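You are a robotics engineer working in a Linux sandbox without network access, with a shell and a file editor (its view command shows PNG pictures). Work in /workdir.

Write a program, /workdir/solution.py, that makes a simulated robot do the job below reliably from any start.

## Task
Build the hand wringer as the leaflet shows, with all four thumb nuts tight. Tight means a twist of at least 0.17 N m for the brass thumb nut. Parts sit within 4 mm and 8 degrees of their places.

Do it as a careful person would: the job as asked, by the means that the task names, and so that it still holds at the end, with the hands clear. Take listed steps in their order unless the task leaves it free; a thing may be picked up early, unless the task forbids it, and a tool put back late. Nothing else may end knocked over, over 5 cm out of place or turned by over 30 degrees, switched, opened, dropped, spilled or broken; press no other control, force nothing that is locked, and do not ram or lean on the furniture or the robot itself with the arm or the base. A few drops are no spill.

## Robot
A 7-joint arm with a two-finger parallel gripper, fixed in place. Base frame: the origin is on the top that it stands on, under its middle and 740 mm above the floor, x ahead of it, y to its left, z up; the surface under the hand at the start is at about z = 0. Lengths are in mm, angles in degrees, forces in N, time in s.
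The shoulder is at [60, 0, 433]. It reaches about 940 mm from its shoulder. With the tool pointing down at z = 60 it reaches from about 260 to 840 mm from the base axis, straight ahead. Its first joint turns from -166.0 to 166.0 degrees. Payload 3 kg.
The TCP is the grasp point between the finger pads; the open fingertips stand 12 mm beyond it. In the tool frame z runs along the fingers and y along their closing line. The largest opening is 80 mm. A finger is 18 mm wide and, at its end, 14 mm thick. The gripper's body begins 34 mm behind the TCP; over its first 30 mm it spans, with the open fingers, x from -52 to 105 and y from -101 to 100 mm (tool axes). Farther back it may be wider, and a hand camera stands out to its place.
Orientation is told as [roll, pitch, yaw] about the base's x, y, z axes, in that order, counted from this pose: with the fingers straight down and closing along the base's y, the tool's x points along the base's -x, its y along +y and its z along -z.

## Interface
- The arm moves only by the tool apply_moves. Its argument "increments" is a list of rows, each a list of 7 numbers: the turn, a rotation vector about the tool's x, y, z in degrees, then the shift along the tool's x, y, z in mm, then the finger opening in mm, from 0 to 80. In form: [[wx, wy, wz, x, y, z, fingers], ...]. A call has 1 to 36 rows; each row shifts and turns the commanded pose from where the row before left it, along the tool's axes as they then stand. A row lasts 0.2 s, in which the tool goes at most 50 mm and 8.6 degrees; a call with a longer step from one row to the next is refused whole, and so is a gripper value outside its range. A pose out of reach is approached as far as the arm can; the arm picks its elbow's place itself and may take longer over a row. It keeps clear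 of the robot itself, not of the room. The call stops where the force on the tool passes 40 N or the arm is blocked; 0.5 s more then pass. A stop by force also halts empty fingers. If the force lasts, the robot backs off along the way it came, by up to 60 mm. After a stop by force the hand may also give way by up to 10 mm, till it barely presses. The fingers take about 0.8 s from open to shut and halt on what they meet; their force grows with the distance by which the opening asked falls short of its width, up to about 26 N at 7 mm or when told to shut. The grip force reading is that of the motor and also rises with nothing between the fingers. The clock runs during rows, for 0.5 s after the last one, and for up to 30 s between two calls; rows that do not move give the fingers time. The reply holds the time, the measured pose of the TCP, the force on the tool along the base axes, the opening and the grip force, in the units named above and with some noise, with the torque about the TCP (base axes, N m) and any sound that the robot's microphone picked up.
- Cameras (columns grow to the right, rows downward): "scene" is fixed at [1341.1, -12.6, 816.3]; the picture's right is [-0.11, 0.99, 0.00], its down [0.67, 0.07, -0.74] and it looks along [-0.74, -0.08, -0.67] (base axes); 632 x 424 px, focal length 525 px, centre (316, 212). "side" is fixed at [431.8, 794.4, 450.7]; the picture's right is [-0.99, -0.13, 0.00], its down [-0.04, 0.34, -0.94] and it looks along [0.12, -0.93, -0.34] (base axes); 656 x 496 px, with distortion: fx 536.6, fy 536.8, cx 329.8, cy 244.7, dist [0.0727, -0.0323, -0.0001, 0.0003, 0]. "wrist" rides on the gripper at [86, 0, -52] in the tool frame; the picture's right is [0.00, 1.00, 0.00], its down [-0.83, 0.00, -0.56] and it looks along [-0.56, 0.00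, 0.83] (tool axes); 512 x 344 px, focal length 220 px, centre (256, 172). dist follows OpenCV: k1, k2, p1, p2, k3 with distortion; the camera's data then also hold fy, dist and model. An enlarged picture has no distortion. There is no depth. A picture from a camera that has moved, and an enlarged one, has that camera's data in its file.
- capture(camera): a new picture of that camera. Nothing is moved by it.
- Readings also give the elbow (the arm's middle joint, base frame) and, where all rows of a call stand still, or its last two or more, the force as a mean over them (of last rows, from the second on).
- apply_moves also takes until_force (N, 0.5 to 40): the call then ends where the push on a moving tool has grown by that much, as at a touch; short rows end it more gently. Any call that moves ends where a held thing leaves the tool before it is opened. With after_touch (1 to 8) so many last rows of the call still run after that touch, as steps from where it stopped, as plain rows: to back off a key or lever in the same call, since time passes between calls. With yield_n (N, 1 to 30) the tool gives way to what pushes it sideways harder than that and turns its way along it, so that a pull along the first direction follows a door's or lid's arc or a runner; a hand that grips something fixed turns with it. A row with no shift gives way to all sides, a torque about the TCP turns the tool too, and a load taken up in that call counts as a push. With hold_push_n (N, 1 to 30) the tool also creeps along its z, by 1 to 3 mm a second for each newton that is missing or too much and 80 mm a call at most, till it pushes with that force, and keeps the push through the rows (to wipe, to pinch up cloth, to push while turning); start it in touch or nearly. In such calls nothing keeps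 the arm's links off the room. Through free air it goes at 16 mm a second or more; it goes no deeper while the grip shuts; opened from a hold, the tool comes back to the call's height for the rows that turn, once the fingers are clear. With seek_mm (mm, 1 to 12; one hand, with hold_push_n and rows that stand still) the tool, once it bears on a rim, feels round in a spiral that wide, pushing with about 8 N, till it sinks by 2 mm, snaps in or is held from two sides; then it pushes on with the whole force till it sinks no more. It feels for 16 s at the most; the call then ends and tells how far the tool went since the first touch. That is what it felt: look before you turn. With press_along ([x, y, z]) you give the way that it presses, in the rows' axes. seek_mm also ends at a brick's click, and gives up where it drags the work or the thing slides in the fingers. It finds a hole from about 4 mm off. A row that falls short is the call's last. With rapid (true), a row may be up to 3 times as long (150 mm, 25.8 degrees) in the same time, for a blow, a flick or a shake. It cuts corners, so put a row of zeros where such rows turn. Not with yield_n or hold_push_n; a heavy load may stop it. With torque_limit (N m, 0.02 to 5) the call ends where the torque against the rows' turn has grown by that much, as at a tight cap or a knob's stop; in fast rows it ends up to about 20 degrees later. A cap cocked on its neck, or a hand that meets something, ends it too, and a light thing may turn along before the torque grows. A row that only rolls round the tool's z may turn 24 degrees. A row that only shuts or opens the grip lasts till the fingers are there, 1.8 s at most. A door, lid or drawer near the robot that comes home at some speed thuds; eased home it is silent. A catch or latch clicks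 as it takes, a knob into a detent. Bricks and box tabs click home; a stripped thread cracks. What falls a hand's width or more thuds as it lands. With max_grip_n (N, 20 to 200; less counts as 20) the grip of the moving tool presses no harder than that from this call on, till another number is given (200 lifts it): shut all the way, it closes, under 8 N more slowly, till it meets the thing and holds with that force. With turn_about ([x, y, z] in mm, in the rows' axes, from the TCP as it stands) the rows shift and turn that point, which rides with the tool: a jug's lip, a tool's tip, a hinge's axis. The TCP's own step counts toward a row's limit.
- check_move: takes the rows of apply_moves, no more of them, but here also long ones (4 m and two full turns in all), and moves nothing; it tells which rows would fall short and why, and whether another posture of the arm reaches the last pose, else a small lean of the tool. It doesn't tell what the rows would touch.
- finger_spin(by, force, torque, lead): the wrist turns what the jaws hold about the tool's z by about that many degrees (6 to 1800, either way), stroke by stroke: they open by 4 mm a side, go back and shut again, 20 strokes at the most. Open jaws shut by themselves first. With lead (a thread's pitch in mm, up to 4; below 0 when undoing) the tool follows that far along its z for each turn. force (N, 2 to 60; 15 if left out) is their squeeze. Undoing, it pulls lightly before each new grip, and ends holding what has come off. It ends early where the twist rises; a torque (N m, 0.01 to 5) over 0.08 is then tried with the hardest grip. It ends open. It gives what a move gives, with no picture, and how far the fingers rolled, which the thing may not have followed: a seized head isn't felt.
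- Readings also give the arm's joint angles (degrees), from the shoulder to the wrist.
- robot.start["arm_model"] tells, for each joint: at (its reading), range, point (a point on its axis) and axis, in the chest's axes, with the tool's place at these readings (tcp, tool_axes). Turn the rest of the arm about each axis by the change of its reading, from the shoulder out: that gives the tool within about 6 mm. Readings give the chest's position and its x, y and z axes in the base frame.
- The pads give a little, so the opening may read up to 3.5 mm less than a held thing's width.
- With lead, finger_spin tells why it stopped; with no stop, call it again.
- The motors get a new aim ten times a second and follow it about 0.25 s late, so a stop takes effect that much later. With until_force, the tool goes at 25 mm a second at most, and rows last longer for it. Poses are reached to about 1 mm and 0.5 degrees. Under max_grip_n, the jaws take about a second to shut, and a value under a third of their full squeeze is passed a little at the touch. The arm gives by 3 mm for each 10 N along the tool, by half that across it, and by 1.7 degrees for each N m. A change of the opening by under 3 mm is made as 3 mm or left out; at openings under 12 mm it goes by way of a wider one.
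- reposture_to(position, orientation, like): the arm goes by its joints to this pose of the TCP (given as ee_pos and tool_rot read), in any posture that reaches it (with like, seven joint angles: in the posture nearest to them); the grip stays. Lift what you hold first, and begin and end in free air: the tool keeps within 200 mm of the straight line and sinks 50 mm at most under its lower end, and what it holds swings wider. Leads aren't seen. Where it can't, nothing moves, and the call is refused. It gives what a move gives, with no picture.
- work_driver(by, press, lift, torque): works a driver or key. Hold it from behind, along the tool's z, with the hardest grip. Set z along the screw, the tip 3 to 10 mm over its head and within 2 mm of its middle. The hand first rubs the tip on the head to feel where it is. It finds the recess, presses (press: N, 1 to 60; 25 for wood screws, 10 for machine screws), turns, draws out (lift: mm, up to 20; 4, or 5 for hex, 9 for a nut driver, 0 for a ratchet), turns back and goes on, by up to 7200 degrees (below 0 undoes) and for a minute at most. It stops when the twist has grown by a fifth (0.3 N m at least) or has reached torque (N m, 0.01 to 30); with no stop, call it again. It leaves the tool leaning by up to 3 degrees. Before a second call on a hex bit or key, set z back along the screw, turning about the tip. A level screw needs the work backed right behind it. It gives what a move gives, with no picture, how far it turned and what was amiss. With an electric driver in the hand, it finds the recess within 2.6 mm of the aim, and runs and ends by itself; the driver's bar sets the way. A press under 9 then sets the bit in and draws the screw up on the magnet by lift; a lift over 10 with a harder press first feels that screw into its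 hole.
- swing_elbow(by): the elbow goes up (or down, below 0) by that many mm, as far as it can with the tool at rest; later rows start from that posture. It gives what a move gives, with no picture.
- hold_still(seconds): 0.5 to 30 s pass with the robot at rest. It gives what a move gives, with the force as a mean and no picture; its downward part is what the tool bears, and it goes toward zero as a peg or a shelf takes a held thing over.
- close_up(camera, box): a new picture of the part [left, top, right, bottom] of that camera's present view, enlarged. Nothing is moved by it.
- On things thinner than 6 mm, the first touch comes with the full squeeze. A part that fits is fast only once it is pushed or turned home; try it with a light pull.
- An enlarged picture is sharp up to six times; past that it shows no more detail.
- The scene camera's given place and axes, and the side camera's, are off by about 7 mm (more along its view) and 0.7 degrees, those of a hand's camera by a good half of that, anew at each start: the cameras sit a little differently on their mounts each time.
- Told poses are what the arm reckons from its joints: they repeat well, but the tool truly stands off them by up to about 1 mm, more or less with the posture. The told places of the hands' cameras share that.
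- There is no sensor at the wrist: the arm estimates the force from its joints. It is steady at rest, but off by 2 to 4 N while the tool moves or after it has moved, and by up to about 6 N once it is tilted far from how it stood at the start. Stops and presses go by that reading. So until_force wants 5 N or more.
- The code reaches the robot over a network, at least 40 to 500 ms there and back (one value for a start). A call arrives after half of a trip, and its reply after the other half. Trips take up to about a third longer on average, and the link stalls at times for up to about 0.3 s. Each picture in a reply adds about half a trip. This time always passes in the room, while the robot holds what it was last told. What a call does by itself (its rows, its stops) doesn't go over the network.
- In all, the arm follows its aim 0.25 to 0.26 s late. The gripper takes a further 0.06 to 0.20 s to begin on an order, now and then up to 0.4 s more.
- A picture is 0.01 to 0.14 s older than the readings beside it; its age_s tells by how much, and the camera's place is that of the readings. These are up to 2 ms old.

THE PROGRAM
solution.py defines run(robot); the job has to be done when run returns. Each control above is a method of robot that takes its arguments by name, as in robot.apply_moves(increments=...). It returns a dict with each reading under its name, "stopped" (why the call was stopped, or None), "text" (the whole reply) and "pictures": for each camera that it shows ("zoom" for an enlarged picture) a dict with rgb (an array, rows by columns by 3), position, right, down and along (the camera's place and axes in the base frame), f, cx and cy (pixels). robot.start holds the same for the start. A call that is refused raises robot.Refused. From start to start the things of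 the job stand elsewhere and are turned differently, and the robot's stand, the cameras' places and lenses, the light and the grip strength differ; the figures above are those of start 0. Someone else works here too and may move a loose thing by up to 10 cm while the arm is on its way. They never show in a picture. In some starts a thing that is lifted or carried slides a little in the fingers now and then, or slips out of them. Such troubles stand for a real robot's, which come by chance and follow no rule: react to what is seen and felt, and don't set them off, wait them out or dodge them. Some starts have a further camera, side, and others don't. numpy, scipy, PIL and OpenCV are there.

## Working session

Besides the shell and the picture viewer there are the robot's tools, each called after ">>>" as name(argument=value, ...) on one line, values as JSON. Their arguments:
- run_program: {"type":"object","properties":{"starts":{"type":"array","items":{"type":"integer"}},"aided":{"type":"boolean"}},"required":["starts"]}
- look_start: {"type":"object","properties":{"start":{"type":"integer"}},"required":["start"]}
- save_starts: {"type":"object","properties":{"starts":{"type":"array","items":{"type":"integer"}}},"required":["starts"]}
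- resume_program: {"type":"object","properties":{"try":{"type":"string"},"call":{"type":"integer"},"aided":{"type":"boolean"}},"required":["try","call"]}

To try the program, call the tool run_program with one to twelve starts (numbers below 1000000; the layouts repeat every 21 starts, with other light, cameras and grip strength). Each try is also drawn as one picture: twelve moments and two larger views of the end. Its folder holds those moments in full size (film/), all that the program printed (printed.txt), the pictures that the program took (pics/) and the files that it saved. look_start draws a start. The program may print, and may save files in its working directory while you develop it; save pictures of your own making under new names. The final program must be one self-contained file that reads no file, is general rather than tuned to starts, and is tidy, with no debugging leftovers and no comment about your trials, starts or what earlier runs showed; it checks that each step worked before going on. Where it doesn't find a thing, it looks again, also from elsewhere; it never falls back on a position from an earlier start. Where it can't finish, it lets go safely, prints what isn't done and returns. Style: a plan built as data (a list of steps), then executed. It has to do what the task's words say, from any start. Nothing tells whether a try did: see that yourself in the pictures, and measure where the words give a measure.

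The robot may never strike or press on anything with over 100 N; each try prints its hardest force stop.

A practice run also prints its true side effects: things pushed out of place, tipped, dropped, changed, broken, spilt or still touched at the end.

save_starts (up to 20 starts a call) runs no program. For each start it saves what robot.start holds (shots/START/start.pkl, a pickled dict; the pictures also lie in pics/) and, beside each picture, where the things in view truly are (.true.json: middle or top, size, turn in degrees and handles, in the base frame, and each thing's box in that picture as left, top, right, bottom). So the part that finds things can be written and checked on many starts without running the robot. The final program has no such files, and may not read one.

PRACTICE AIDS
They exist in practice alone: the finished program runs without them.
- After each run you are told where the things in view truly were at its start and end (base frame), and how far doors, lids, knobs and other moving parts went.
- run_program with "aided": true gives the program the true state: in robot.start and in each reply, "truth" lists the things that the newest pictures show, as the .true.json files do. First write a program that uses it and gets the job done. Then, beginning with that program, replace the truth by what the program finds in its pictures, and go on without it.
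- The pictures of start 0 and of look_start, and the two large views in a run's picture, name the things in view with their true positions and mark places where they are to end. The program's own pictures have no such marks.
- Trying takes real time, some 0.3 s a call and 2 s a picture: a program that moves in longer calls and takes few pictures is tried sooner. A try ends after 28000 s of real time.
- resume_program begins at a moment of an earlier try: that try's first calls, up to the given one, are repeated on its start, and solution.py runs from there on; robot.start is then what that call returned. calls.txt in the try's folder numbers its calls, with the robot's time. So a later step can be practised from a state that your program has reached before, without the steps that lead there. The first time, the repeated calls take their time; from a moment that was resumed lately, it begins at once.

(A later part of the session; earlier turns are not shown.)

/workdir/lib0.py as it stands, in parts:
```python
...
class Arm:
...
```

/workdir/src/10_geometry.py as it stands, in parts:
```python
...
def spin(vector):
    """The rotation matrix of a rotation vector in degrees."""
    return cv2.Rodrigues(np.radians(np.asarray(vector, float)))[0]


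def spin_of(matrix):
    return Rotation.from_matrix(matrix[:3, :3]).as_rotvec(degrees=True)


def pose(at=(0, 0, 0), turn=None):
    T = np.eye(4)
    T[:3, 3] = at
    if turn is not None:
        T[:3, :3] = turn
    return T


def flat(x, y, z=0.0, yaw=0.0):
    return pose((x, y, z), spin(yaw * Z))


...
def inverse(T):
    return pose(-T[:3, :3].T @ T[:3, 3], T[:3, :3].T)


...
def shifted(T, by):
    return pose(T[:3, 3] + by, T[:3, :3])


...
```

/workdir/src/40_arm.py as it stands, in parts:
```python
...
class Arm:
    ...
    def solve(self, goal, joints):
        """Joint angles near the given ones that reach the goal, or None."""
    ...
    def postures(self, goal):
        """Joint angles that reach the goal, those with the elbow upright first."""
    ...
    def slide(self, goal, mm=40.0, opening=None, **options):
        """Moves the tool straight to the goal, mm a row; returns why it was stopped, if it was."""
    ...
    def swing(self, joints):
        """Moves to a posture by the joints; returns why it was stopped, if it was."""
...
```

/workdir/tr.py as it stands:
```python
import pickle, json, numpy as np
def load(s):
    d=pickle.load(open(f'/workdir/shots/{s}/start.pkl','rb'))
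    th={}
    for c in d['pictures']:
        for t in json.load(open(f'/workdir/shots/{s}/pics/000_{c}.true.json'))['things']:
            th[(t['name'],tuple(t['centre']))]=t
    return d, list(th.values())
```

```bash
cd /workdir && cat lib0.py e4.py; cat mont.py showlog.py t4.py; ls runs; ls shots/0 shots/0/pics
```

```text
import numpy as np, pickle, time
from scipy.spatial.transform import Rotation as Rot
R0 = np.diag([-1.0, 1.0, -1.0])
def rz(a): return Rot.from_euler('z', a, degrees=True).as_matrix()
def ry(a): return Rot.from_euler('y', a, degrees=True).as_matrix()
def rx(a): return Rot.from_euler('x', a, degrees=True).as_matrix()
def down(yaw): return rz(yaw) @ R0
def rot_of(r): return Rot.from_euler('xyz', r['tool_rot'], degrees=True).as_matrix() @ R0
def brief(r):
    return {k: v for k, v in r.items() if k not in ('pictures', 'text', 'truth', 'arm_model', 'chest position', 'chest axes', 'elbow')}
class Arm:
    def __init__(s, robot):
        s.robot = robot; s.take(robot.start); s.w = s.r['width']; s.log = []
    def take(s, r):
        s.r = r; s.p = np.array(r['ee_pos'], float); s.R = rot_of(r); return r
    def rows(s, p, R, w, mm=45, deg=8, p0=None, Ra=None):
        p0 = s.p if p0 is None else p0; Ra = s.R if Ra is None else Ra
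        rv = Rot.from_matrix(Ra.T @ R).as_rotvec(degrees=True)
        n = max(1, int(np.ceil(max(np.linalg.norm(p - p0) / mm, np.linalg.norm(rv) / deg))))
        out = []; Rk = Ra
        for i in range(n):
            out.append([*(rv / n), *(Rk.T @ (p - p0) / n), w])
            Rk = Rk @ Rot.from_rotvec(rv / n, degrees=True).as_matrix()
        return [[float(v) for v in row] for row in out]
    def go(s, p=None, R=None, w=None, mm=45, deg=8, tail=0, **kw):
        p = s.p if p is None else np.array(p, float); R = s.R if R is None else R
        if w is not None: s.w = w
        rows = s.rows(p, R, s.w, mm, deg) + [[0, 0, 0, 0, 0, 0, s.w]] * tail
        for i in range(0, len(rows), 36):
            t0 = time.time()
            r = s.take(s.robot.apply_moves(increments=rows[i:i + 36], **kw))
            if r['stopped']: break
        e = np.degrees(np.linalg.norm(Rot.from_matrix(s.R.T @ R).as_rotvec()))
        print('go', np.round(p, 1), 'err', np.round(s.p - p, 1), round(e, 2), 'F', r['wrist_force'], 'T', r['wrist_torque'], 'w', r['width'], r['gripper_force'], 'q', r['joint angles'], 't', r['t'], 'real %.1f' % (time.time() - t0), r['stopped'] or '')
        return r
    def zoom(s, P, size, cam='wrist'):
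        c = s.r['pictures'][cam] if s.r.get('pictures') and cam in s.r['pictures'] else s.robot.capture(camera=cam)['pictures'][cam]
        d = np.array(P) - c['position']; z = d @ c['along']
        u = c['cx'] + c['f'] * (d @ c['right']) / z; v = c['cy'] + c['f'] * (d @ c['down']) / z
        H, W = c['rgb'].shape[:2]
        hw = min(max(size / 2 * c['f'] / z, W / 12), W / 2); hh = hw * H / W
        u = np.clip(u, hw, W - hw); v = np.clip(v, hh, H - hh)
        r = s.robot.close_up(camera=cam, box=[float(u - hw), float(v - hh), float(u + hw), float(v + hh)])
        s.log.append(dict(pic=r['pictures']['zoom'], p=s.p, R=s.R, q=s.r['joint angles'], P=np.array(P), cam=cam, w=s.r['width']))
        return r
    def save(s, name='log.pkl'):
        pickle.dump(s.log, open(name, 'wb'))
def things(r, name): return [t for t in r['truth'] if t['name'] == name]
def rodr(v):
    a = np.linalg.norm(v)
    if a < 1e-12: return np.eye(3)
    x, y, z = v / a
    K = np.array([[0, -z, y], [z, 0, -x], [-y, x, 0]])
    return np.eye(3) + np.sin(a) * K + (1 - np.cos(a)) * K @ K
class Kin:
    lim = np.array([[-164, 164], [-99, 99], [-164, 164], [6, 174], [-164, 164], [-33, 179], [-209, 119]], float)
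    pt = np.array([[60, 0, 433], [60, 0, 433], [60, 0, 749], [142.5, 0, 749], [60, 0, 1133], [60, 0, 1133], [-28, 0, 1240.]])
    ax = np.array([[0, 0, 1], [0, 1, 0]] * 3 + [[0, 0, 1.]])
    tcp = np.array([-28, 0, 1340.])
    def fk(s, q):
        R = np.eye(3); t = np.zeros(3); P = []; A = []
        for i in range(7):
            P.append(R @ s.pt[i] + t); A.append(R @ s.ax[i])
            Ri = rodr(s.ax[i] * np.radians(q[i]))
            t = R @ (s.pt[i] - Ri @ s.pt[i]) + t; R = R @ Ri
        return R @ s.tcp + t, R, np.array(P), np.array(A)
    def ik(s, p, R, q=None, q3=0.0, margin=2):
        if q is None:
            az = np.degrees(np.arctan2(p[1], p[0] - 60))
            yaw = np.degrees(np.arctan2(-R[0, 1], R[1, 1]))
            q = [az, 25, q3, 115, 0, 40, (az - yaw + 45 + 180) % 360 - 180 - 45]
        q = np.array(q, float); q[2] = q3; lo, hi = s.lim[:, 0] + margin, s.lim[:, 1] - margin; lo[3] = 27
        def err(q):
            pc, Rc, P, A = s.fk(q)
            return np.r_[p - pc, 300 * Rot.from_matrix(R @ Rc.T).as_rotvec()], np.vstack([np.cross(A, pc - P).T, 300 * A.T])
        e, J = err(q); lam = 1000.0
        for it in range(80):
            if np.linalg.norm(e) < 0.05 or lam > 1e7: break
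            free = np.ones(7, bool); free[2] = False
            for _ in range(3):
                dq = np.zeros(7); Jf = J[:, free]
                dq[free] = np.degrees(np.linalg.solve(Jf.T @ Jf + lam * np.eye(free.sum()), Jf.T @ e))
                stuck = ((q <= lo) & (dq < 0)) | ((q >= hi) & (dq > 0))
                if not stuck.any(): break
                free &= ~stuck
            qn = np.clip(q + dq * min(1, 25 / (np.abs(dq).max() + 1e-9)), lo, hi); en, Jn = err(qn)
            if en @ en < e @ e: q, e, J, lam = qn, en, Jn, lam / 5
            else: lam = lam * 8 + 1
        return q, np.linalg.norm(e)
K = Kin()
def repose(a, p, R, q3=0.0, q=None):
    p = np.array(p, float)
    q, e = K.ik(p, R, q, q3)
    t0 = time.time()
    try:
        r = a.take(a.robot.reposture_to(position=[float(v) for v in p], orientation=[float(v) for v in Rot.from_matrix(R @ R0.T).as_euler('xyz', degrees=True)], like=[float(v) for v in q]))
    except a.robot.Refused as ex:
        print('REFUSED', np.round(p), np.round(q), round(e, 1), ex); return None
    er = np.degrees(np.linalg.norm(Rot.from_matrix(a.R.T @ R).as_rotvec()))
    if r["stopped"] or e > 1: print("repose", np.round(p), round(e, 1), r["joint angles"], r["stopped"])
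    return r
def snap(a, cam='wrist', box=None, tag=''):
    r = a.robot.close_up(camera=cam, box=[float(b) for b in box]) if box is not None else a.robot.capture(camera=cam)
    a.log.append(dict(pic=list(r['pictures'].values())[0], p=a.p, R=a.R, q=a.r['joint angles'], cam=cam, w=a.r['width'], tag=tag, keys=list(r.keys())))
    return r
def run(robot):
    a = Arm(robot); S = robot.start
    f = things(S, 'wringer frame')[0]; F = rz(f['yaw']); c = np.array([*f['centre'][:2], 0])
    W = lambda *p: c + F @ np.array(p, float)
    a.go([a.p[0], a.p[1], 380]); repose(a, [500, 0, 300], down(0))
    def look(P, yaw, h, size, el=70, tag='', more=()):
        R = down(yaw)
        cam = np.array([89, -3, -47.]); d = R @ np.array([-np.cos(np.radians(el)), 0, np.sin(np.radians(el))])
        p = np.array(P) - d * h - R @ cam
        if repose(a, p, R):
            robot.hold_still(seconds=0.5)
            a.r['pictures'] = robot.capture(camera='wrist')['pictures']
            for PP, ss in [(P, size), *more]:
                a.zoom(PP, ss); a.log[-1]['tag'] = tag
    for n, k, size in (('lower block', 0, 60), ('upper block', 1, 60), ('rubber buffer', 1, 50), ('cheek yoke', 0, 100)):
        t = things(S, n)[k]
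        for yaw, h, el in ((0, 160, 80), (90, 170, 40), (180, 170, 40), (-60, 170, 45)):
            if n == 'cheek yoke': h += 90
            look(t['centre'], yaw, h, size, el, n)
    for yaw, h, el in ((0, 160, 80), (-90, 170, 40), (-150, 170, 40)):
        look([510, -20, 7], yaw, h+20, 90, el, 'nut')
    repose(a, [450, 50, 230], down(-170))
    for yaw, h, el in ((-170, 260, 55), (-120, 260, 50), (-200, 260, 40)):
        look([248, 60, 7], yaw, h, 240, el, 'tray', [([210, -20, 7], 90), ([285, 140, 7], 90), ([130, -140, 80], 200), ([130, 220, 80], 200)])
    repose(a, [550, 0, 250], down(0))
    for yaw, h, el in ((-46, 220, 80), (44, 220, 60), (-136, 220, 60)):
        look([702, -166, 5], yaw, h, 240, el, 'board', [([753, -214, 10], 80), ([651, -118, 10], 80)])
    for yaw, h, el in ((-30, 240, 55), (30, 250, 55), (-113, 250, 55)):
        P = np.array([768, -401, 40]); ax = rz(-113) @ [1, 0, 0]; side = rz(-23) @ [1, 0, 0]
        look(P, yaw, h, 380, el, 'roller', [(P + 140 * ax + 36 * side, 130), (P - 100 * ax + 36 * side, 90), (P - 100 * ax - 36 * side, 90), (P + 100 * ax - 36 * side, 90)])
    repose(a, [600, 200, 250], down(60))
    for w in (80, 40, 24, 10):
        a.go(w=w, tail=5)
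        for sgn in (-1, 1):
            u = 256 + sgn * (w / 2 + 7) * 2.4
            snap(a, box=[u - 64, 240, u + 64, 326], tag='fing')
    a.save()
import sys, cv2, numpy as np
def mont(files, out, cols=3, scale=1.0):
    ims=[cv2.imread(f) if isinstance(f,str) else f for f in files]
    ims=[cv2.resize(i,None,fx=scale,fy=scale,interpolation=cv2.INTER_AREA if scale<1 else cv2.INTER_CUBIC) for i in ims]
    h=max(i.shape[0] for i in ims); w=max(i.shape[1] for i in ims)
    rows=(len(ims)+cols-1)//cols
    M=np.zeros((rows*h,cols*w,3),np.uint8)
    for k,i in enumerate(ims):
        M[k//cols*h:k//cols*h+i.shape[0],k%cols*w:k%cols*w+i.shape[1]]=i
    cv2.imwrite(out,M)
if __name__=='__main__':
    mont(sys.argv[4:], sys.argv[1], int(sys.argv[2]), float(sys.argv[3]))
import sys, pickle, cv2, numpy as np
from mont import mont
L=pickle.load(open(sys.argv[1],'rb'))
idx=eval(sys.argv[2]); ims=[]
for i in idx:
    im=np.ascontiguousarray(L[i]['pic']['rgb'][:,:,::-1]); cv2.putText(im,str(i),(5,20),0,0.7,(255,0,255),2); ims.append(im)
mont(ims,'v/a.png',int(sys.argv[3]),float(sys.argv[4]) if len(sys.argv)>4 else 1)
print(len(L))
from t2 import *
COL={'green':(0,120,0),'white':(160,160,160),'brass':(0,170,220),'black':(0,0,0),'cream':(120,200,200),'blue':(220,100,0),'red':(0,0,255),'wood':(60,140,200),'':(200,0,200)}
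def top(sc,extra=(),k=.42,W=430,H=290,label=''):
    im=np.full((H,W,3),255,np.uint8); I=inverse(sc.frame.place)
    def px(P): p=carry(I,P); return np.stack([(p[:,0]+420)*k,(330-p[:,1])*k],1)
    for t,col in [(t,COL[t.kind.colour]) for t in sc.things]+list(extra):
        sh=t.kind.shape
        for lo,hi in sh.boxes+[(s-r*(1-np.eye(3)[a]),s+l*np.eye(3)[a]+r*(1-np.eye(3)[a])) for s,a,l,r in sh.rods if a!=2]:
            c=np.array(list(itertools.product(*zip(lo,hi)))); cv2.polylines(im,[cv2.convexHull((16*px(carry(t.place,c))).astype(np.int32))],True,col,1,cv2.LINE_AA,4)
        for s,a,l,r in sh.rods:
            if a==2: cv2.circle(im,tuple((16*px(carry(t.place,s[None]))[0]).astype(int)),int(16*r*k),col,1,cv2.LINE_AA,4)
    for r in (240,778): cv2.circle(im,tuple(px(np.array([[60.,0,0]]))[0].astype(int)),int(r*k),(200,200,200),1,cv2.LINE_AA)
    cv2.putText(im,label,(3,18),0,.6,(0,0,0),2); return im
if __name__=='__main__':
    mont([top(world(s)[1],label=str(s)) for s in range(20)],'v/a.png',4)
002_start0
004_start0
005_start0
006_start0
007_start0
008_start0
shots/0:
pics
start.pkl

shots/0/pics:
000_scene.json
000_scene.png
000_scene.true.json
000_side.json
000_side.png
000_side.true.json
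000_wrist.json
000_wrist.png
000_wrist.true.json
```

View /workdir/start0/pics/000_scene.png

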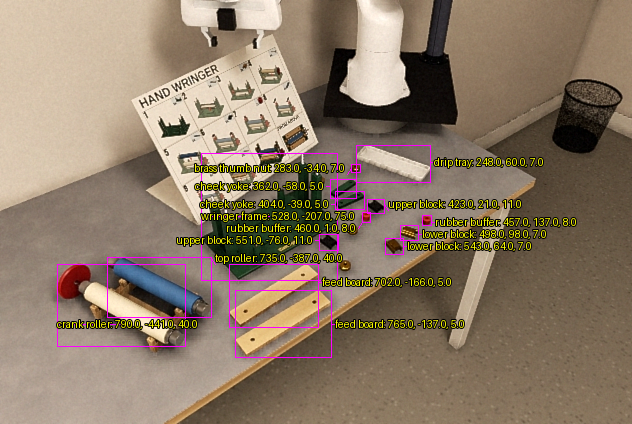

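```bash
cd /workdir && python3 t4.py && python3 -c "
from tr import load
d,th=load(0)
for t in th: print(t)
print(d['arm_model'])
"
```

```text
{'name': 'wringer frame', 'centre': [528.0, -207.0, 75.0], 'size': [264.0, 150.0, 150.0], 'yaw': 136.0, 'tilt': 0, 'foot_top_z': [0.0, 150.0], 'box': [280, 202, 419, 318]}
{'name': 'drip tray', 'centre': [248.0, 60.0, 7.0], 'size': [184.0, 56.0, 14.0], 'yaw': -115.0, 'tilt': 0, 'foot_top_z': [0.0, 14.0], 'box': [476, 330, 549, 404]}
{'name': 'crank roller', 'centre': [790.0, -441.0, 40.0], 'size': [295.0, 72.0, 72.0], 'yaw': -113.0, 'tilt': 0, 'foot_top_z': [4.0, 76.0], 'box': [206, 203, 290, 250]}
{'name': 'top roller', 'centre': [735.0, -387.0, 40.0], 'size': [238.0, 36.0, 36.0], 'yaw': -113.0, 'tilt': 0, 'foot_top_z': [22.0, 58.0], 'box': [230, 218, 298, 256]}
{'name': 'lower block', 'centre': [543.0, 64.0, 7.0], 'size': [23.0, 34.0, 14.0], 'yaw': 124.0, 'tilt': 0, 'foot_top_z': [0.0, 14.0], 'box': [306, 344, 332, 362]}
{'name': 'upper block', 'centre': [551.0, -76.0, 11.0], 'size': [23.0, 34.0, 22.0], 'yaw': 141.0, 'tilt': 0, 'foot_top_z': [0.0, 22.0], 'box': [315, 303, 338, 318]}
{'name': 'rubber buffer', 'centre': [460.0, 1.0, 8.0], 'size': [18.0, 18.0, 16.0], 'yaw': 165.0, 'tilt': 0, 'foot_top_z': [0.0, 16.0], 'box': [369, 328, 380, 341]}
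{'name': 'cheek yoke', 'centre': [404.0, -39.0, 5.0], 'size': [18.0, 72.0, 10.0], 'yaw': -140.0, 'tilt': 0, 'foot_top_z': [0.0, 10.0], 'box': [391, 315, 427, 339]}
{'name': 'feed board', 'centre': [765.0, -137.0, 5.0], 'size': [190.0, 38.0, 10.0], 'yaw': 134.0, 'tilt': 0, 'foot_top_z': [0.0, 10.0], 'box': [194, 273, 256, 315]}
{'name': 'lower block', 'centre': [498.0, 98.0, 7.0], 'size': [23.0, 34.0, 14.0], 'yaw': 161.0, 'tilt': 0, 'foot_top_z': [0.0, 14.0], 'box': [334, 356, 357, 377]}
{'name': 'upper block', 'centre': [423.0, 21.0, 11.0], 'size': [23.0, 34.0, 22.0], 'yaw': 136.0, 'tilt': 0, 'foot_top_z': [0.0, 22.0], 'box': [384, 333, 410, 350]}
{'name': 'rubber buffer', 'centre': [457.0, 137.0, 8.0], 'size': [18.0, 18.0, 16.0], 'yaw': 136.0, 'tilt': 0, 'foot_top_z': [0.0, 16.0], 'box': [365, 374, 379, 390]}
{'name': 'cheek yoke', 'centre': [362.0, -58.0, 5.0], 'size': [18.0, 72.0, 10.0], 'yaw': -129.0, 'tilt': 0, 'foot_top_z': [0.0, 10.0], 'box': [412, 312, 453, 335]}
{'name': 'feed board', 'centre': [702.0, -166.0, 5.0], 'size': [190.0, 38.0, 10.0], 'yaw': 137.0, 'tilt': 0, 'foot_top_z': [0.0, 10.0], 'box': [226, 270, 293, 310]}
{'name': 'brass thumb nut', 'centre': [345.0, -117.0, 7.0], 'size': [23.0, 23.0, 14.0], 'yaw': 149.0, 'tilt': 0, 'foot_top_z': [0.0, 14.0], 'box': [434, 301, 448, 312]}
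{'name': 'brass thumb nut', 'centre': [283.0, -34.0, 7.0], 'size': [23.0, 23.0, 14.0], 'yaw': 125.0, 'tilt': 0, 'foot_top_z': [0.0, 14.0], 'box': [473, 324, 489, 337]}
{'at': [-50.31, -18.98, -0.02, 153.54, -0.11, 45.5, -50.5], 'range': [[-164.0, 164.0], [-99.0, 99.0], [-164.0, 164.0], [6.0, 174.0], [-164.0, 164.0], [-33.0, 179.0], [-209.0, 119.0]], 'point': [[60.0, 0.0, 0.0], [60.0, 0.0, 0.0], [-5.6, 79.1, 298.9], [44.2, 19.0, 325.7], [255.8, -236.1, 115.0], [255.8, -236.1, 115.0], [311.9, -303.8, 8.0]], 'axis': [[0.0, 0.0, 1.0], [0.7695, 0.6387, 0.0], [-0.2077, 0.2502, 0.9456], [0.7697, 0.6384, 0.0001], [0.4549, -0.5484, -0.7016], [0.7689, 0.6394, -0.0012], [-0.0016, 0.0, -1.0]], 'slides': [False, False, False, False, False, False, False], 'tcp': [311.8, -303.8, -92.0], 'tool_axes': [[-1.0, -0.0043, 0.0016], [-0.0043, 1.0, 0.0], [-0.0016, 0.0, -1.0]]}
```

View /workdir/v/a.png

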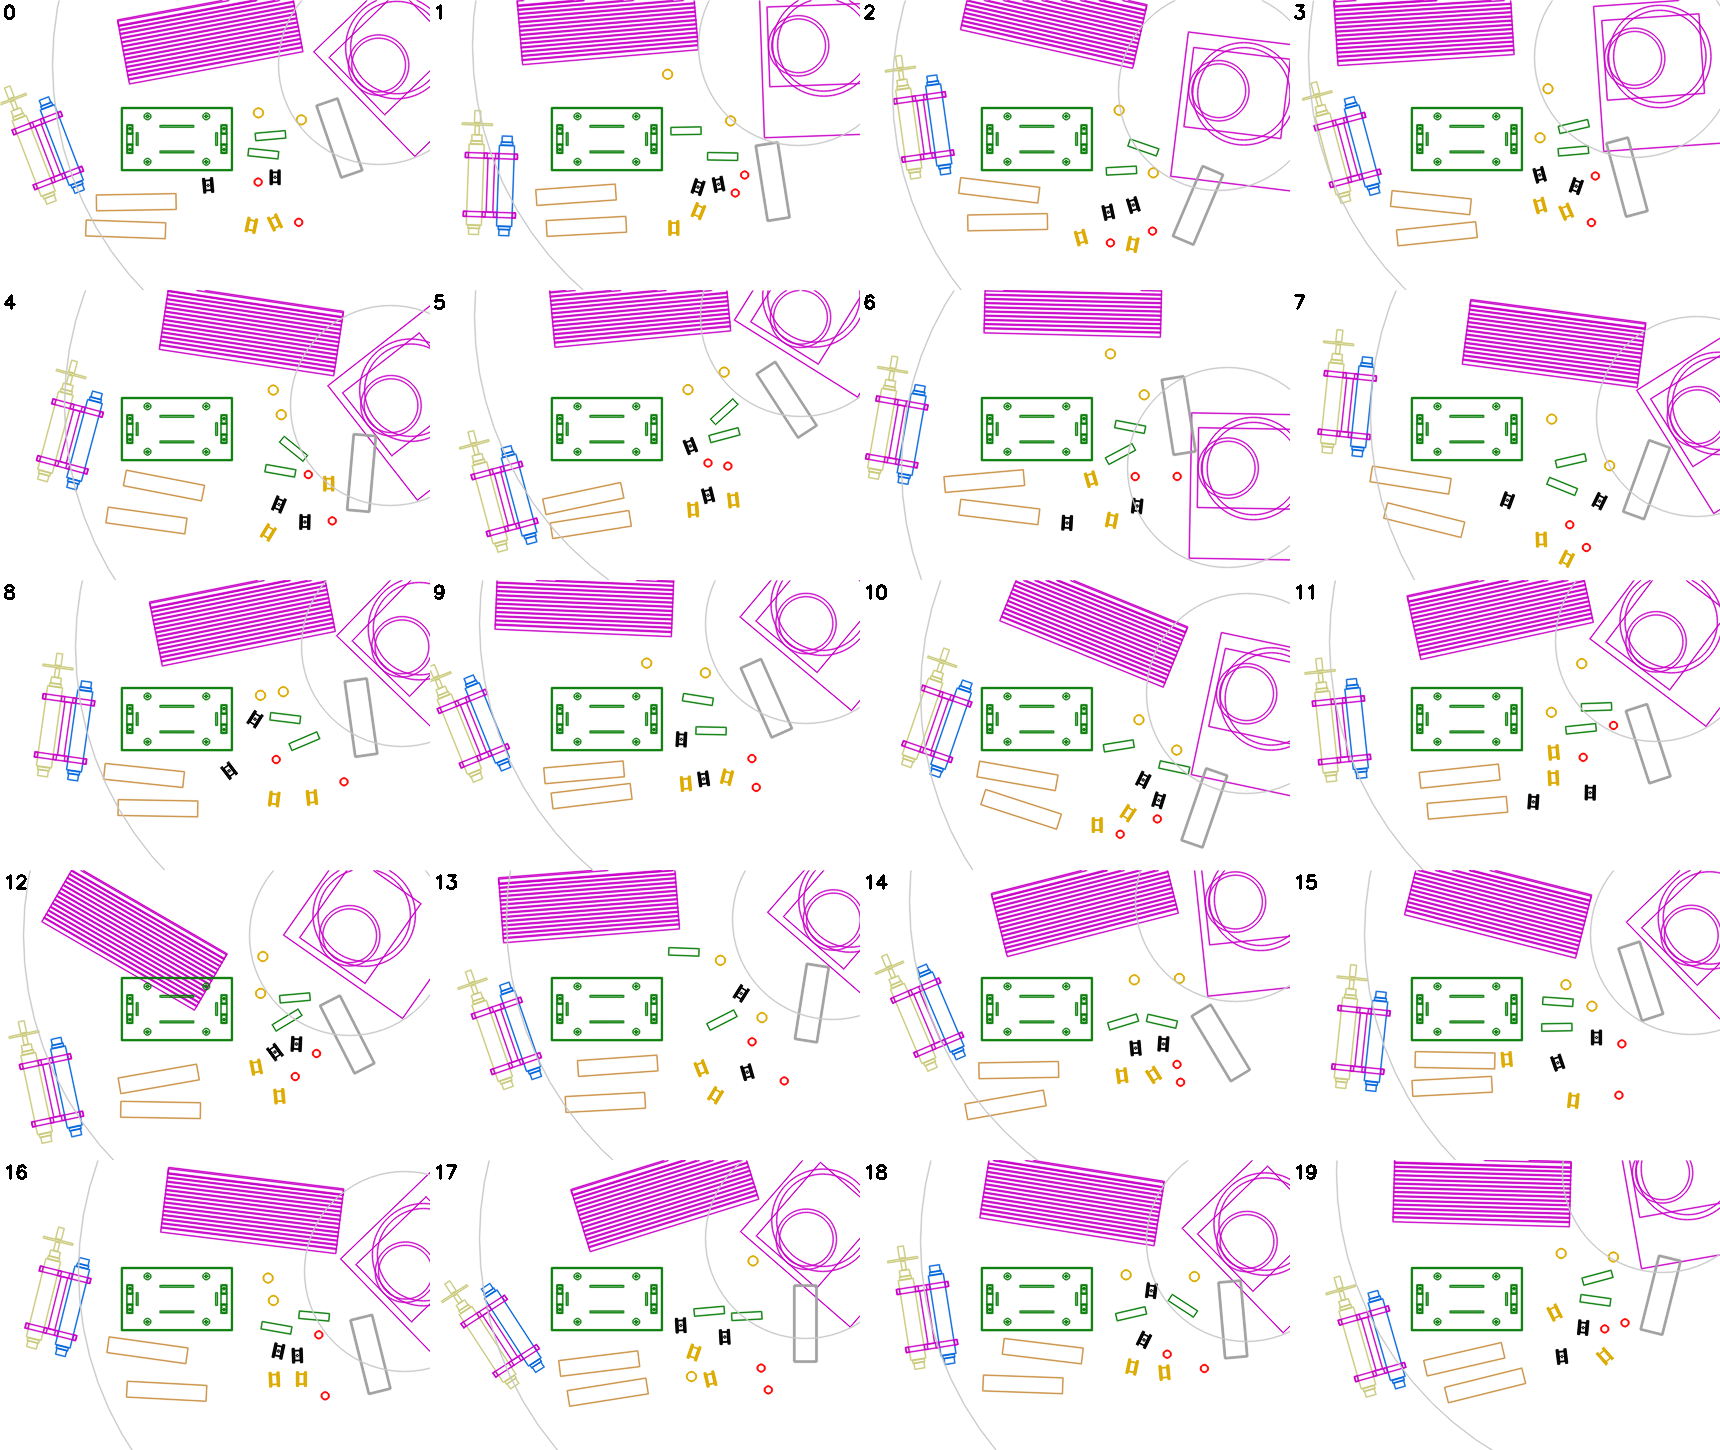

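View /workdir/start0/pics/000_side.png

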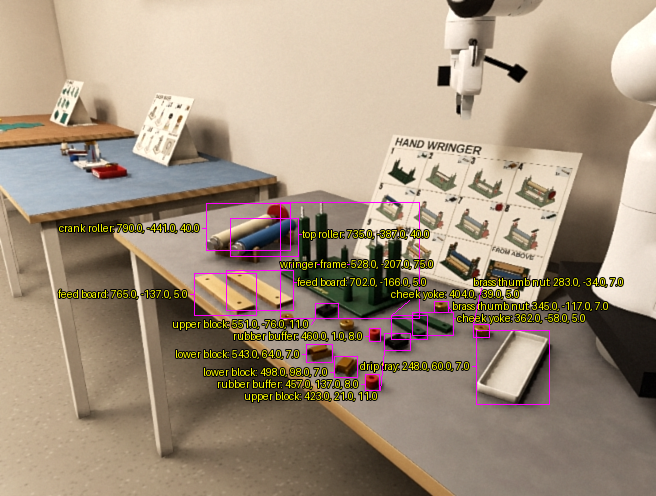

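```bash
cd /workdir && ls runs/008_start0 runs/008_start0/film runs/006_start0 runs/007_start0; cat runs/006_start0/calls.txt | head -20; tail -5 runs/006_start0/printed.txt | cut -c1-250;  tail -5 runs/007_start0/printed.txt | cut -c1-250
```

```text
runs/006_start0:
calls.txt
film
film.png
log.pkl
pics
printed.txt
solution.py

runs/007_start0:
film
film.png
pics
printed.txt
solution.py

runs/008_start0:
calls.txt
film
film.png
log.pkl
pics
printed.txt
solution.py

runs/008_start0/film:
00_0s.png
01_11s.png
02_27s.png
03_46s.png
04_61s.png
05_72s.png
06_87s.png
07_97s.png
08_109s.png
09_130s.png
10_146s.png
11_156s.png
1 0.8 s apply_moves
2 3.1 s reposture_to
3 6.7 s reposture_to
4 6.9 s capture
5 11.7 s reposture_to
6 11.8 s capture
7 15.5 s reposture_to
8 20.5 s reposture_to
9 20.6 s capture
10 22.2 s reposture_to
11 22.4 s capture
12 29.8 s reposture_to
13 32.5 s reposture_to
14 33.5 s apply_moves
15 35.3 s apply_moves
16 37.0 s hold_still
17 39.1 s apply_moves
18 39.2 s capture
19 41.2 s apply_moves
20 41.3 s capture
go [ 709.  -372.1   43. ] err [0.9 0.2 0. ] 0.4 F [2.4, -2.4, -2.2] T [0.29, 0.38, 0.06] w 35.6 26.3 q [-28.6, 71.5, -1.7, 62.0, 2.3, 46.5, 82.6] t 54.9 real 1.9 
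[('crank roller', [766.0, -429.0, 40.0], -114.0), ('top roller', [710.0, -372.0, 41.0], -114.0)]
[('crank roller', [766.0, -429.0, 40.0], -114.0), ('top roller', [710.0, -372.0, 41.0], -114.0)]
go [ 709.9 -371.9   43. ] err [-0.5 -0.2 -0.5] 0.1 F [1.1, -0.2, 0.2] T [0.18, 0.31, 0.04] w 51.6 0.0 q [-28.7, 71.5, -1.7, 62.2, 2.4, 46.4, 82.6] t 57.1 real 1.1 
go [ 709.4 -372.1  142.5] err [0.4 0.4 0.1] 0.2 F [1.6, -0.5, -0.6] T [0.17, 0.3, -0.11] w 51.6 0.1 q [-29.5, 57.9, -0.4, 71.7, 0.5, 50.1, 83.0] t 58.5 real 0.6 
        ~~~~~~^^^^^^^^^^^^^^^^^^^^
  File "solution.py", line 48, in things
    def things(r, name): return [t for t in r['truth'] if t['name'] == name]
                                            ~^^^^^^^^^
KeyError: 'truth'
```

View /workdir/runs/006_start0/film.png

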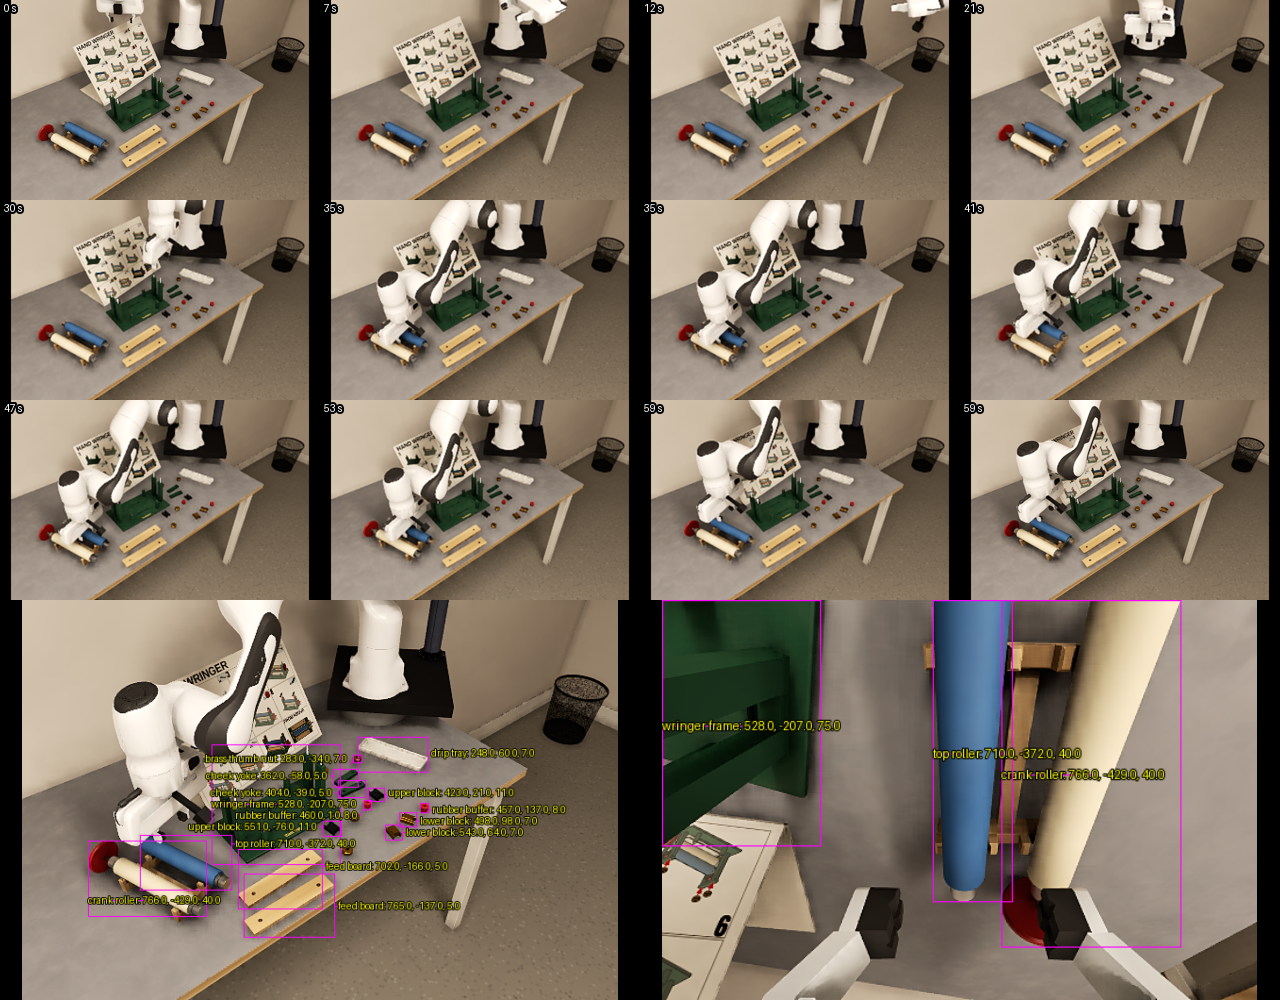

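```bash
cd /workdir && cat > e5.py <<'EOF'

import pickle
np.set_printoptions(precision=1,suppress=True,linewidth=170)
def run(robot):
    arm=Arm(robot); arm.low[3]=20; log=[]
    def T(p,yaw=0,pitch=0,roll=0): return flat(0,0,0,0)@pose(p,spin(yaw*Z)@DOWN@spin(pitch*Y)@spin(roll*X))
    def to(G):
        q=next(arm.postures(G),None)
        if q is None: print('no ik',G[:3,3]); return False
        s=arm.swing(q); print('swing',G[:3,3],'q',q,'got',arm.joints-q,s or '','t',arm.reply['t']); return not s
    def chk(G):
        st=inverse(arm.tool)@G
        r=robot.check_move(increments=[[*spin_of(st).tolist(),*st[:3,3].tolist(),80]])
        q=arm.solve(G,arm.joints)
        print('chk',G[:3,3],None if q is None else q.round(),'|',r['text'][:330].replace('\n',' '))
    arm.slide(shifted(arm.tool,40*Z))
    to(T((520,0,330)))
    for p,yaw,pitch in (((560,-150,420),-90,-75),((700,-300,450),-110,-75),((520,100,420),-70,-75)):
        if to(T(p,yaw,pitch)):
            robot.hold_still(seconds=.5)
            log.append(dict(pic=robot.capture(camera='wrist')['pictures']['wrist']))
    to(T((600,100,250)))
    to(T((760,0,120)))
    for x in (820,830,840,850,860): chk(T((x,0,46)))
    for x in (860,870,880,890,900): chk(T((x,0,46),0,-15))
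    to(T((400,0,250)))
    for x in (300,270,250,230,210): chk(T((x,0,20)))
    for x in (270,250,230,210,190): chk(T((x,0,20),0,20))
    for x in (330,300,270,250): chk(T((x,0,200)))
    to(T((400,0,250),90))
    for x in (300,280,260,240): chk(T((x,0,20),90))
    for x in (280,260,240,220): chk(T((x,0,20),90,0,20))
    to(T((400,0,250),179))
    for x in (300,280,260,240): chk(T((x,0,20),179))
    for x in (260,240,220,200,180): chk(T((x,0,20),179,-25))
    pickle.dump(log,open('log.pkl','wb'))
EOF
python3 - <<'EOF'
from dev import *
for pitch in (-20,20):
    print(pitch,(DOWN@spin(pitch*Y))[:,2], (DOWN@spin(pitch*Y))[:,0])
print((spin(90*Z)@DOWN@spin(20*X))[:,2])
EOF
```

```text
-20 [ 0.34  0.   -0.94] [-0.94  0.   -0.34]
20 [-0.34  0.   -0.94] [-0.94  0.    0.34]
[ 0.34 -0.   -0.94]
```

```bash
cd /workdir && sed -i 's/90,0,20))/90,0,-20))/' e5.py && cat src/10* src/20* src/30* src/40* e5.py > solution.py
```

```text
(no output)
```

>>> run_program(starts=[0], aided=true)

```text
start 0: the program ran to its end; ended at 39 s after 57 calls; force stops 0; side effects: none; picture: runs/009_start0/film.png
truly, at the start (base frame, mm): wringer frame middle [528.0, -207.0, 75.0], turned 136.0 degrees; drip tray middle [248.0, 60.0, 7.0], turned -115.0 degrees; crank roller middle [790.0, -441.0, 40.0], turned -113.0 degrees; top roller middle [735.0, -387.0, 40.0], turned -113.0 degrees; lower block middle [543.0, 64.0, 7.0], turned 124.0 degrees; upper block middle [551.0, -76.0, 11.0], turned 141.0 degrees; rubber buffer middle [460.0, 1.0, 8.0], turned 165.0 degrees; cheek yoke middle [404.0, -39.0, 5.0], turned -140.0 degrees; feed board middle [765.0, -137.0, 5.0], turned 134.0 degrees; lower block middle [498.0, 98.0, 7.0], turned 161.0 degrees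; upper block middle [423.0, 21.0, 11.0], turned 136.0 degrees; rubber buffer middle [457.0, 137.0, 8.0], turned 136.0 degrees; cheek yoke middle [362.0, -58.0, 5.0], turned -129.0 degrees; feed board middle [702.0, -166.0, 5.0], turned 137.0 degrees; brass thumb nut middle [345.0, -117.0, 7.0], turned 149.0 degrees; brass thumb nut middle [283.0, -34.0, 7.0], turned 125.0 degrees
truly, at the end (base frame, mm): wringer frame middle [528.0, -207.0, 75.0], turned 136.0 degrees; drip tray middle [248.0, 60.0, 7.0], turned -115.0 degrees; crank roller middle [790.0, -441.0, 40.0], turned -113.0 degrees; top roller middle [735.0, -387.0, 40.0], turned -113.0 degrees; lower block middle [543.0, 64.0, 7.0], turned 124.0 degrees; upper block middle [551.0, -76.0, 11.0], turned 141.0 degrees; rubber buffer middle [460.0, 1.0, 8.0], turned 165.0 degrees; cheek yoke middle [404.0, -39.0, 5.0], turned -140.0 degrees; feed board middle [765.0, -137.0, 5.0], turned 134.0 degrees; lower block middle [498.0, 98.0, 7.0], turned 161.0 degrees; upper block middle [423.0, 21.0, 11.0], turned 136.0 degrees; rubber buffer middle [457.0, 137.0, 8.0], turned 136.0 degrees; cheek yoke middle [362.0, -58.0, 5.0], turned -129.0 degrees; feed board middle [702.0, -166.0, 5.0], turned 137.0 degrees; brass thumb nut middle [345.0, -117.0, 7.0], turned 149.0 degrees; brass thumb nut middle [283.0, -34.0, 7.0], turned 125.0 degrees
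 | would fall short: row 1 (row 1: joint 4 at its end (1 is at the shoulder); short by 75.0 mm and 0.0 degrees; no clear posture reaches the last pose from here; it does with the tool turned by [-15.0, 0.0, 0.0] degrees about the base axes)
swing [400.   0. 250.] q [ -0.  -14.3  -0.  166.9   0.   27.4 -90. ] got [ 3.1  0.1 -3.6 -0.1 -1.5  0.1  0.8]  t 33.5
chk [300.   0.  20.] None | every row is in reach
chk [280.   0.  20.] None | every row is in reach
chk [260.   0.  20.] None | every row is in reach
chk [240.   0.  20.] None | would fall short: row 1 (row 1: the arm would meet the robot's body; short by 45.0 mm and 0.0 degrees; no clear posture reaches the last pose from here; it does with the tool turned by [0.0, 15.0, 0.0] degrees about the base axes)
chk [280.   0.  20.] [  0.  37.   0. 162.   3.   1. -93.] | every row is in reach
chk [260.   0.  20.] [  0.  38.   0. 165.   1.  -3. -91.] | every row is in reach
chk [240.   0.  20.] [ -0.  39.  -0. 167.  -0.  -6. -90.] | every row is in reach
chk [220.   0.  20.] [  0.  41.  -0. 169.  -1. -10. -90.] | would fall short: row 1 (row 1: the arm would meet the robot's body; short by 18.0 mm and 1.0 degrees; no clear posture reaches the last pose from here; it does with the tool turned by [-10.0, 11.0, 4.0] degrees about the base axes)
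swing [400.   0. 250.] q [   0.   -14.3   -0.   166.9   -0.    27.4 -179. ] got [ 2.6 -0.1 -3.1  0.  -1.1 -0.1  0.5]  t 37.6
chk [300.   0.  20.] None | every row is in reach
chk [280.   0.  20.] None | every row is in reach
chk [260.   0.  20.] None | would fall short: row 1 (row 1: joint 4 at its end (1 is at the shoulder); short by 180.0 mm and 0.0 degrees; another posture of the arm reaches the last pose)
chk [240.   0.  20.] None | would fall short: row 1 (row 1: joint 4, 7 at its end (1 is at the shoulder); short by 171.0 mm and 0.0 degrees; another posture of the arm reaches the last pose)
chk [260.   0.  20.] [   1.   37.    1.  162.    7.    6. -185.] | every row is in reach
chk [240.   0.  20.] [  -0.   38.    1.  165.    4.    2. -183.] | every row is in reach
chk [220.   0.  20.] [  -1.   39.    1.  167.    4.   -1. -182.] | every row is in reach
chk [200.   0.  20.] [  -1.   41.    2.  169.    7.   -5. -184.] | every row is in reach
chk [180.   0.  20.] [  -4.   44.   10.  170.   29.   -9. -201.] | would fall short: row 1 (row 1: joint 3, 4, 7 at its end (1 is at the shoulder); short by 122.0 mm and 9.0 degrees; another posture of the arm reaches the last pose)
```

```bash
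cd /workdir && head -42 runs/009_start0/printed.txt | cut -c1-260; python3 showlog.py runs/009_start0/log.pkl 'range(3)' 3
```

```text
swing [520.   0. 330.] q [  0.   -6.5  -0.  142.6  -0.   43.9   0. ] got [-1.8  0.   1.9 -0.   0.4  0.  -0.2]  t 3.4
swing [ 560. -150.  420.] q [ 85.2  49.6 -90.9 134.6 -36.3  46.  112.6] got [ 0.1  0.7 -0.2  0.   1.1 -0.4 -0.9]  t 7.0
swing [ 700. -300.  450.] q [  6.9  38.9 -22.4  79.3 -60.   85.9 115. ] got [ 0.7  0.1 -1.   0.1  0.6 -0.5 -0.3]  t 11.3
swing [520. 100. 420.] q [120.8  46.9 -92.8 137.2 -33.5  57.9 114.6] got [-0.1  1.6 -0.1  0.2  1.6 -0.9 -0.9]  t 16.7
swing [600. 100. 250.] q [ 10.5  15.7  -0.  127.5   0.   36.8  10.5] got [ 0.   0.  -0.1 -0.   0.3  0.  -0.3]  t 22.0
swing [760.   0. 120.] q [-0.  51.6  0.  87.7  0.  40.7 -0. ] got [ 0.   0.2 -0.  -0.3  0.2  0.3 -0.2]  t 23.9
chk [820.   0.  46.] [ 0. 74. -0. 57.  0. 49. -0.] | every row is in reach
chk [830.   0.  46.] [ 0. 78. -0. 50.  0. 53. -0.] | every row is in reach
chk [840.   0.  46.] [ 0. 83. -0. 40.  0. 57. -0.] | every row is in reach
chk [850.   0.  46.] None | would fall short: row 1 (row 1: the arm is stretched; short by 5.0 mm and 0.0 degrees; no clear posture reaches the last pose from here; it does with the tool turned by [0.0, -30.0, 0.0] degrees about the base axes)
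chk [860.   0.  46.] None | would fall short: row 1 (row 1: the arm is stretched; short by 16.0 mm and 0.0 degrees; no clear posture reaches the last pose from here; it does with the tool turned by [0.0, -30.0, 0.0] degrees about the base axes)
chk [860.   0.  46.] [ 0. 76. -0. 58.  0. 31. -0.] | every row is in reach
chk [870.   0.  46.] [ 0. 79. -0. 51.  0. 34. -0.] | every row is in reach
chk [880.   0.  46.] [ 0. 84. -0. 42.  0. 39. -0.] | every row is in reach
chk [890.   0.  46.] None | would fall short: row 1 (row 1: the arm is stretched; short by 3.0 mm and 0.0 degrees; no clear posture reaches the last pose from here)
chk [900.   0.  46.] None | would fall short: row 1 (row 1: the arm is stretched; short by 16.0 mm and 2.0 degrees; no clear posture reaches the last pose from here)
swing [400.   0. 250.] q [  0.  -14.3  -0.  166.9   0.   27.4   0. ] got [ 0.1  0.  -0.1 -0.  -0.  -0.  -0. ]  t 28.4
chk [300.   0.  20.] None | every row is in reach
chk [270.   0.  20.] None | every row is in reach
chk [250.   0.  20.] None | would fall short: row 1 (row 1: the arm would meet the robot's body; short by 14.0 mm and 0.0 degrees; no clear posture reaches the last pose from here; it does with the tool turned by [-11.0, 11.0, 0.0] degrees about the base axes)
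chk [230.   0.  20.] None | would fall short: row 1 (row 1: the arm would meet the robot's body; short by 62.0 mm and 0.0 degrees; no clear posture reaches the last pose from here; it does with the tool turned by [-21.0, 21.0, 0.0] degrees about the base axes)
chk [210.   0.  20.] None | would fall short: row 1 (row 1: the arm would meet the robot's body; short by 96.0 mm and 0.0 degrees; no clear posture reaches the last pose from here)
chk [270.   0.  20.] [  0.  38.   0. 163.   0.  -1.  -0.] | every row is in reach
chk [250.   0.  20.] [ -0.  39.   0. 166.   0.  -4.  -0.] | every row is in reach
chk [230.   0.  20.] [ -0.  40.   0. 168.   0.  -8.  -0.] | every row is in reach
chk [210.   0.  20.] None | would fall short: row 1 (row 1: the arm would meet the robot's body; short by 59.0 mm and 4.0 degrees; no clear posture reaches the last pose from here; it does with the tool turned by [0.0, 15.0, 0.0] degrees about the base axes)
chk [190.   0.  20.] [-10.  46.  16. 170.  36. -18. -29.] | would fall short: row 1 (row 1: the arm would meet the robot's body; short by 90.0 mm and 6.0 degrees; no clear posture reaches the last pose from here; it does with the tool turned by [0.0, 30.0, 0.0
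chk [330.   0. 200.] None | every row is in reach
chk [300.   0. 200.] None | would fall short: row 1 (row 1: joint 4 at its end (1 is at the shoulder); short by 22.0 mm and 0.0 degrees; another posture of the arm reaches the last pose)
chk [270.   0. 200.] None | would fall short: row 1 (row 1: joint 4 at its end (1 is at the shoulder); short by 54.0 mm and 0.0 degrees; another posture of the arm reaches the last pose)
chk [250.   0. 200.] None | would fall short: row 1 (row 1: joint 4 at its end (1 is at the shoulder); short by 75.0 mm and 0.0 degrees; no clear posture reaches the last pose from here; it does with the tool turned by [-15.0, 0.0, 0.0] degrees about the base 
swing [400.   0. 250.] q [ -0.  -14.3  -0.  166.9   0.   27.4 -90. ] got [ 3.1  0.1 -3.6 -0.1 -1.5  0.1  0.8]  t 33.5
chk [300.   0.  20.] None | every row is in reach
chk [280.   0.  20.] None | every row is in reach
chk [260.   0.  20.] None | every row is in reach
chk [240.   0.  20.] None | would fall short: row 1 (row 1: the arm would meet the robot's body; short by 45.0 mm and 0.0 degrees; no clear posture reaches the last pose from here; it does with the tool turned by [0.0, 15.0, 0.0] degrees about the base axes)
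chk [280.   0.  20.] [  0.  37.   0. 162.   3.   1. -93.] | every row is in reach
chk [260.   0.  20.] [  0.  38.   0. 165.   1.  -3. -91.] | every row is in reach
chk [240.   0.  20.] [ -0.  39.  -0. 167.  -0.  -6. -90.] | every row is in reach
chk [220.   0.  20.] [  0.  41.  -0. 169.  -1. -10. -90.] | would fall short: row 1 (row 1: the arm would meet the robot's body; short by 18.0 mm and 1.0 degrees; no clear posture reaches the last pose from here; it does with the tool turned by [-10.0, 11.0, 4
swing [400.   0. 250.] q [   0.   -14.3   -0.   166.9   -0.    27.4 -179. ] got [ 2.6 -0.1 -3.1  0.  -1.1 -0.1  0.5]  t 37.6
chk [300.   0.  20.] None | every row is in reach
3
```

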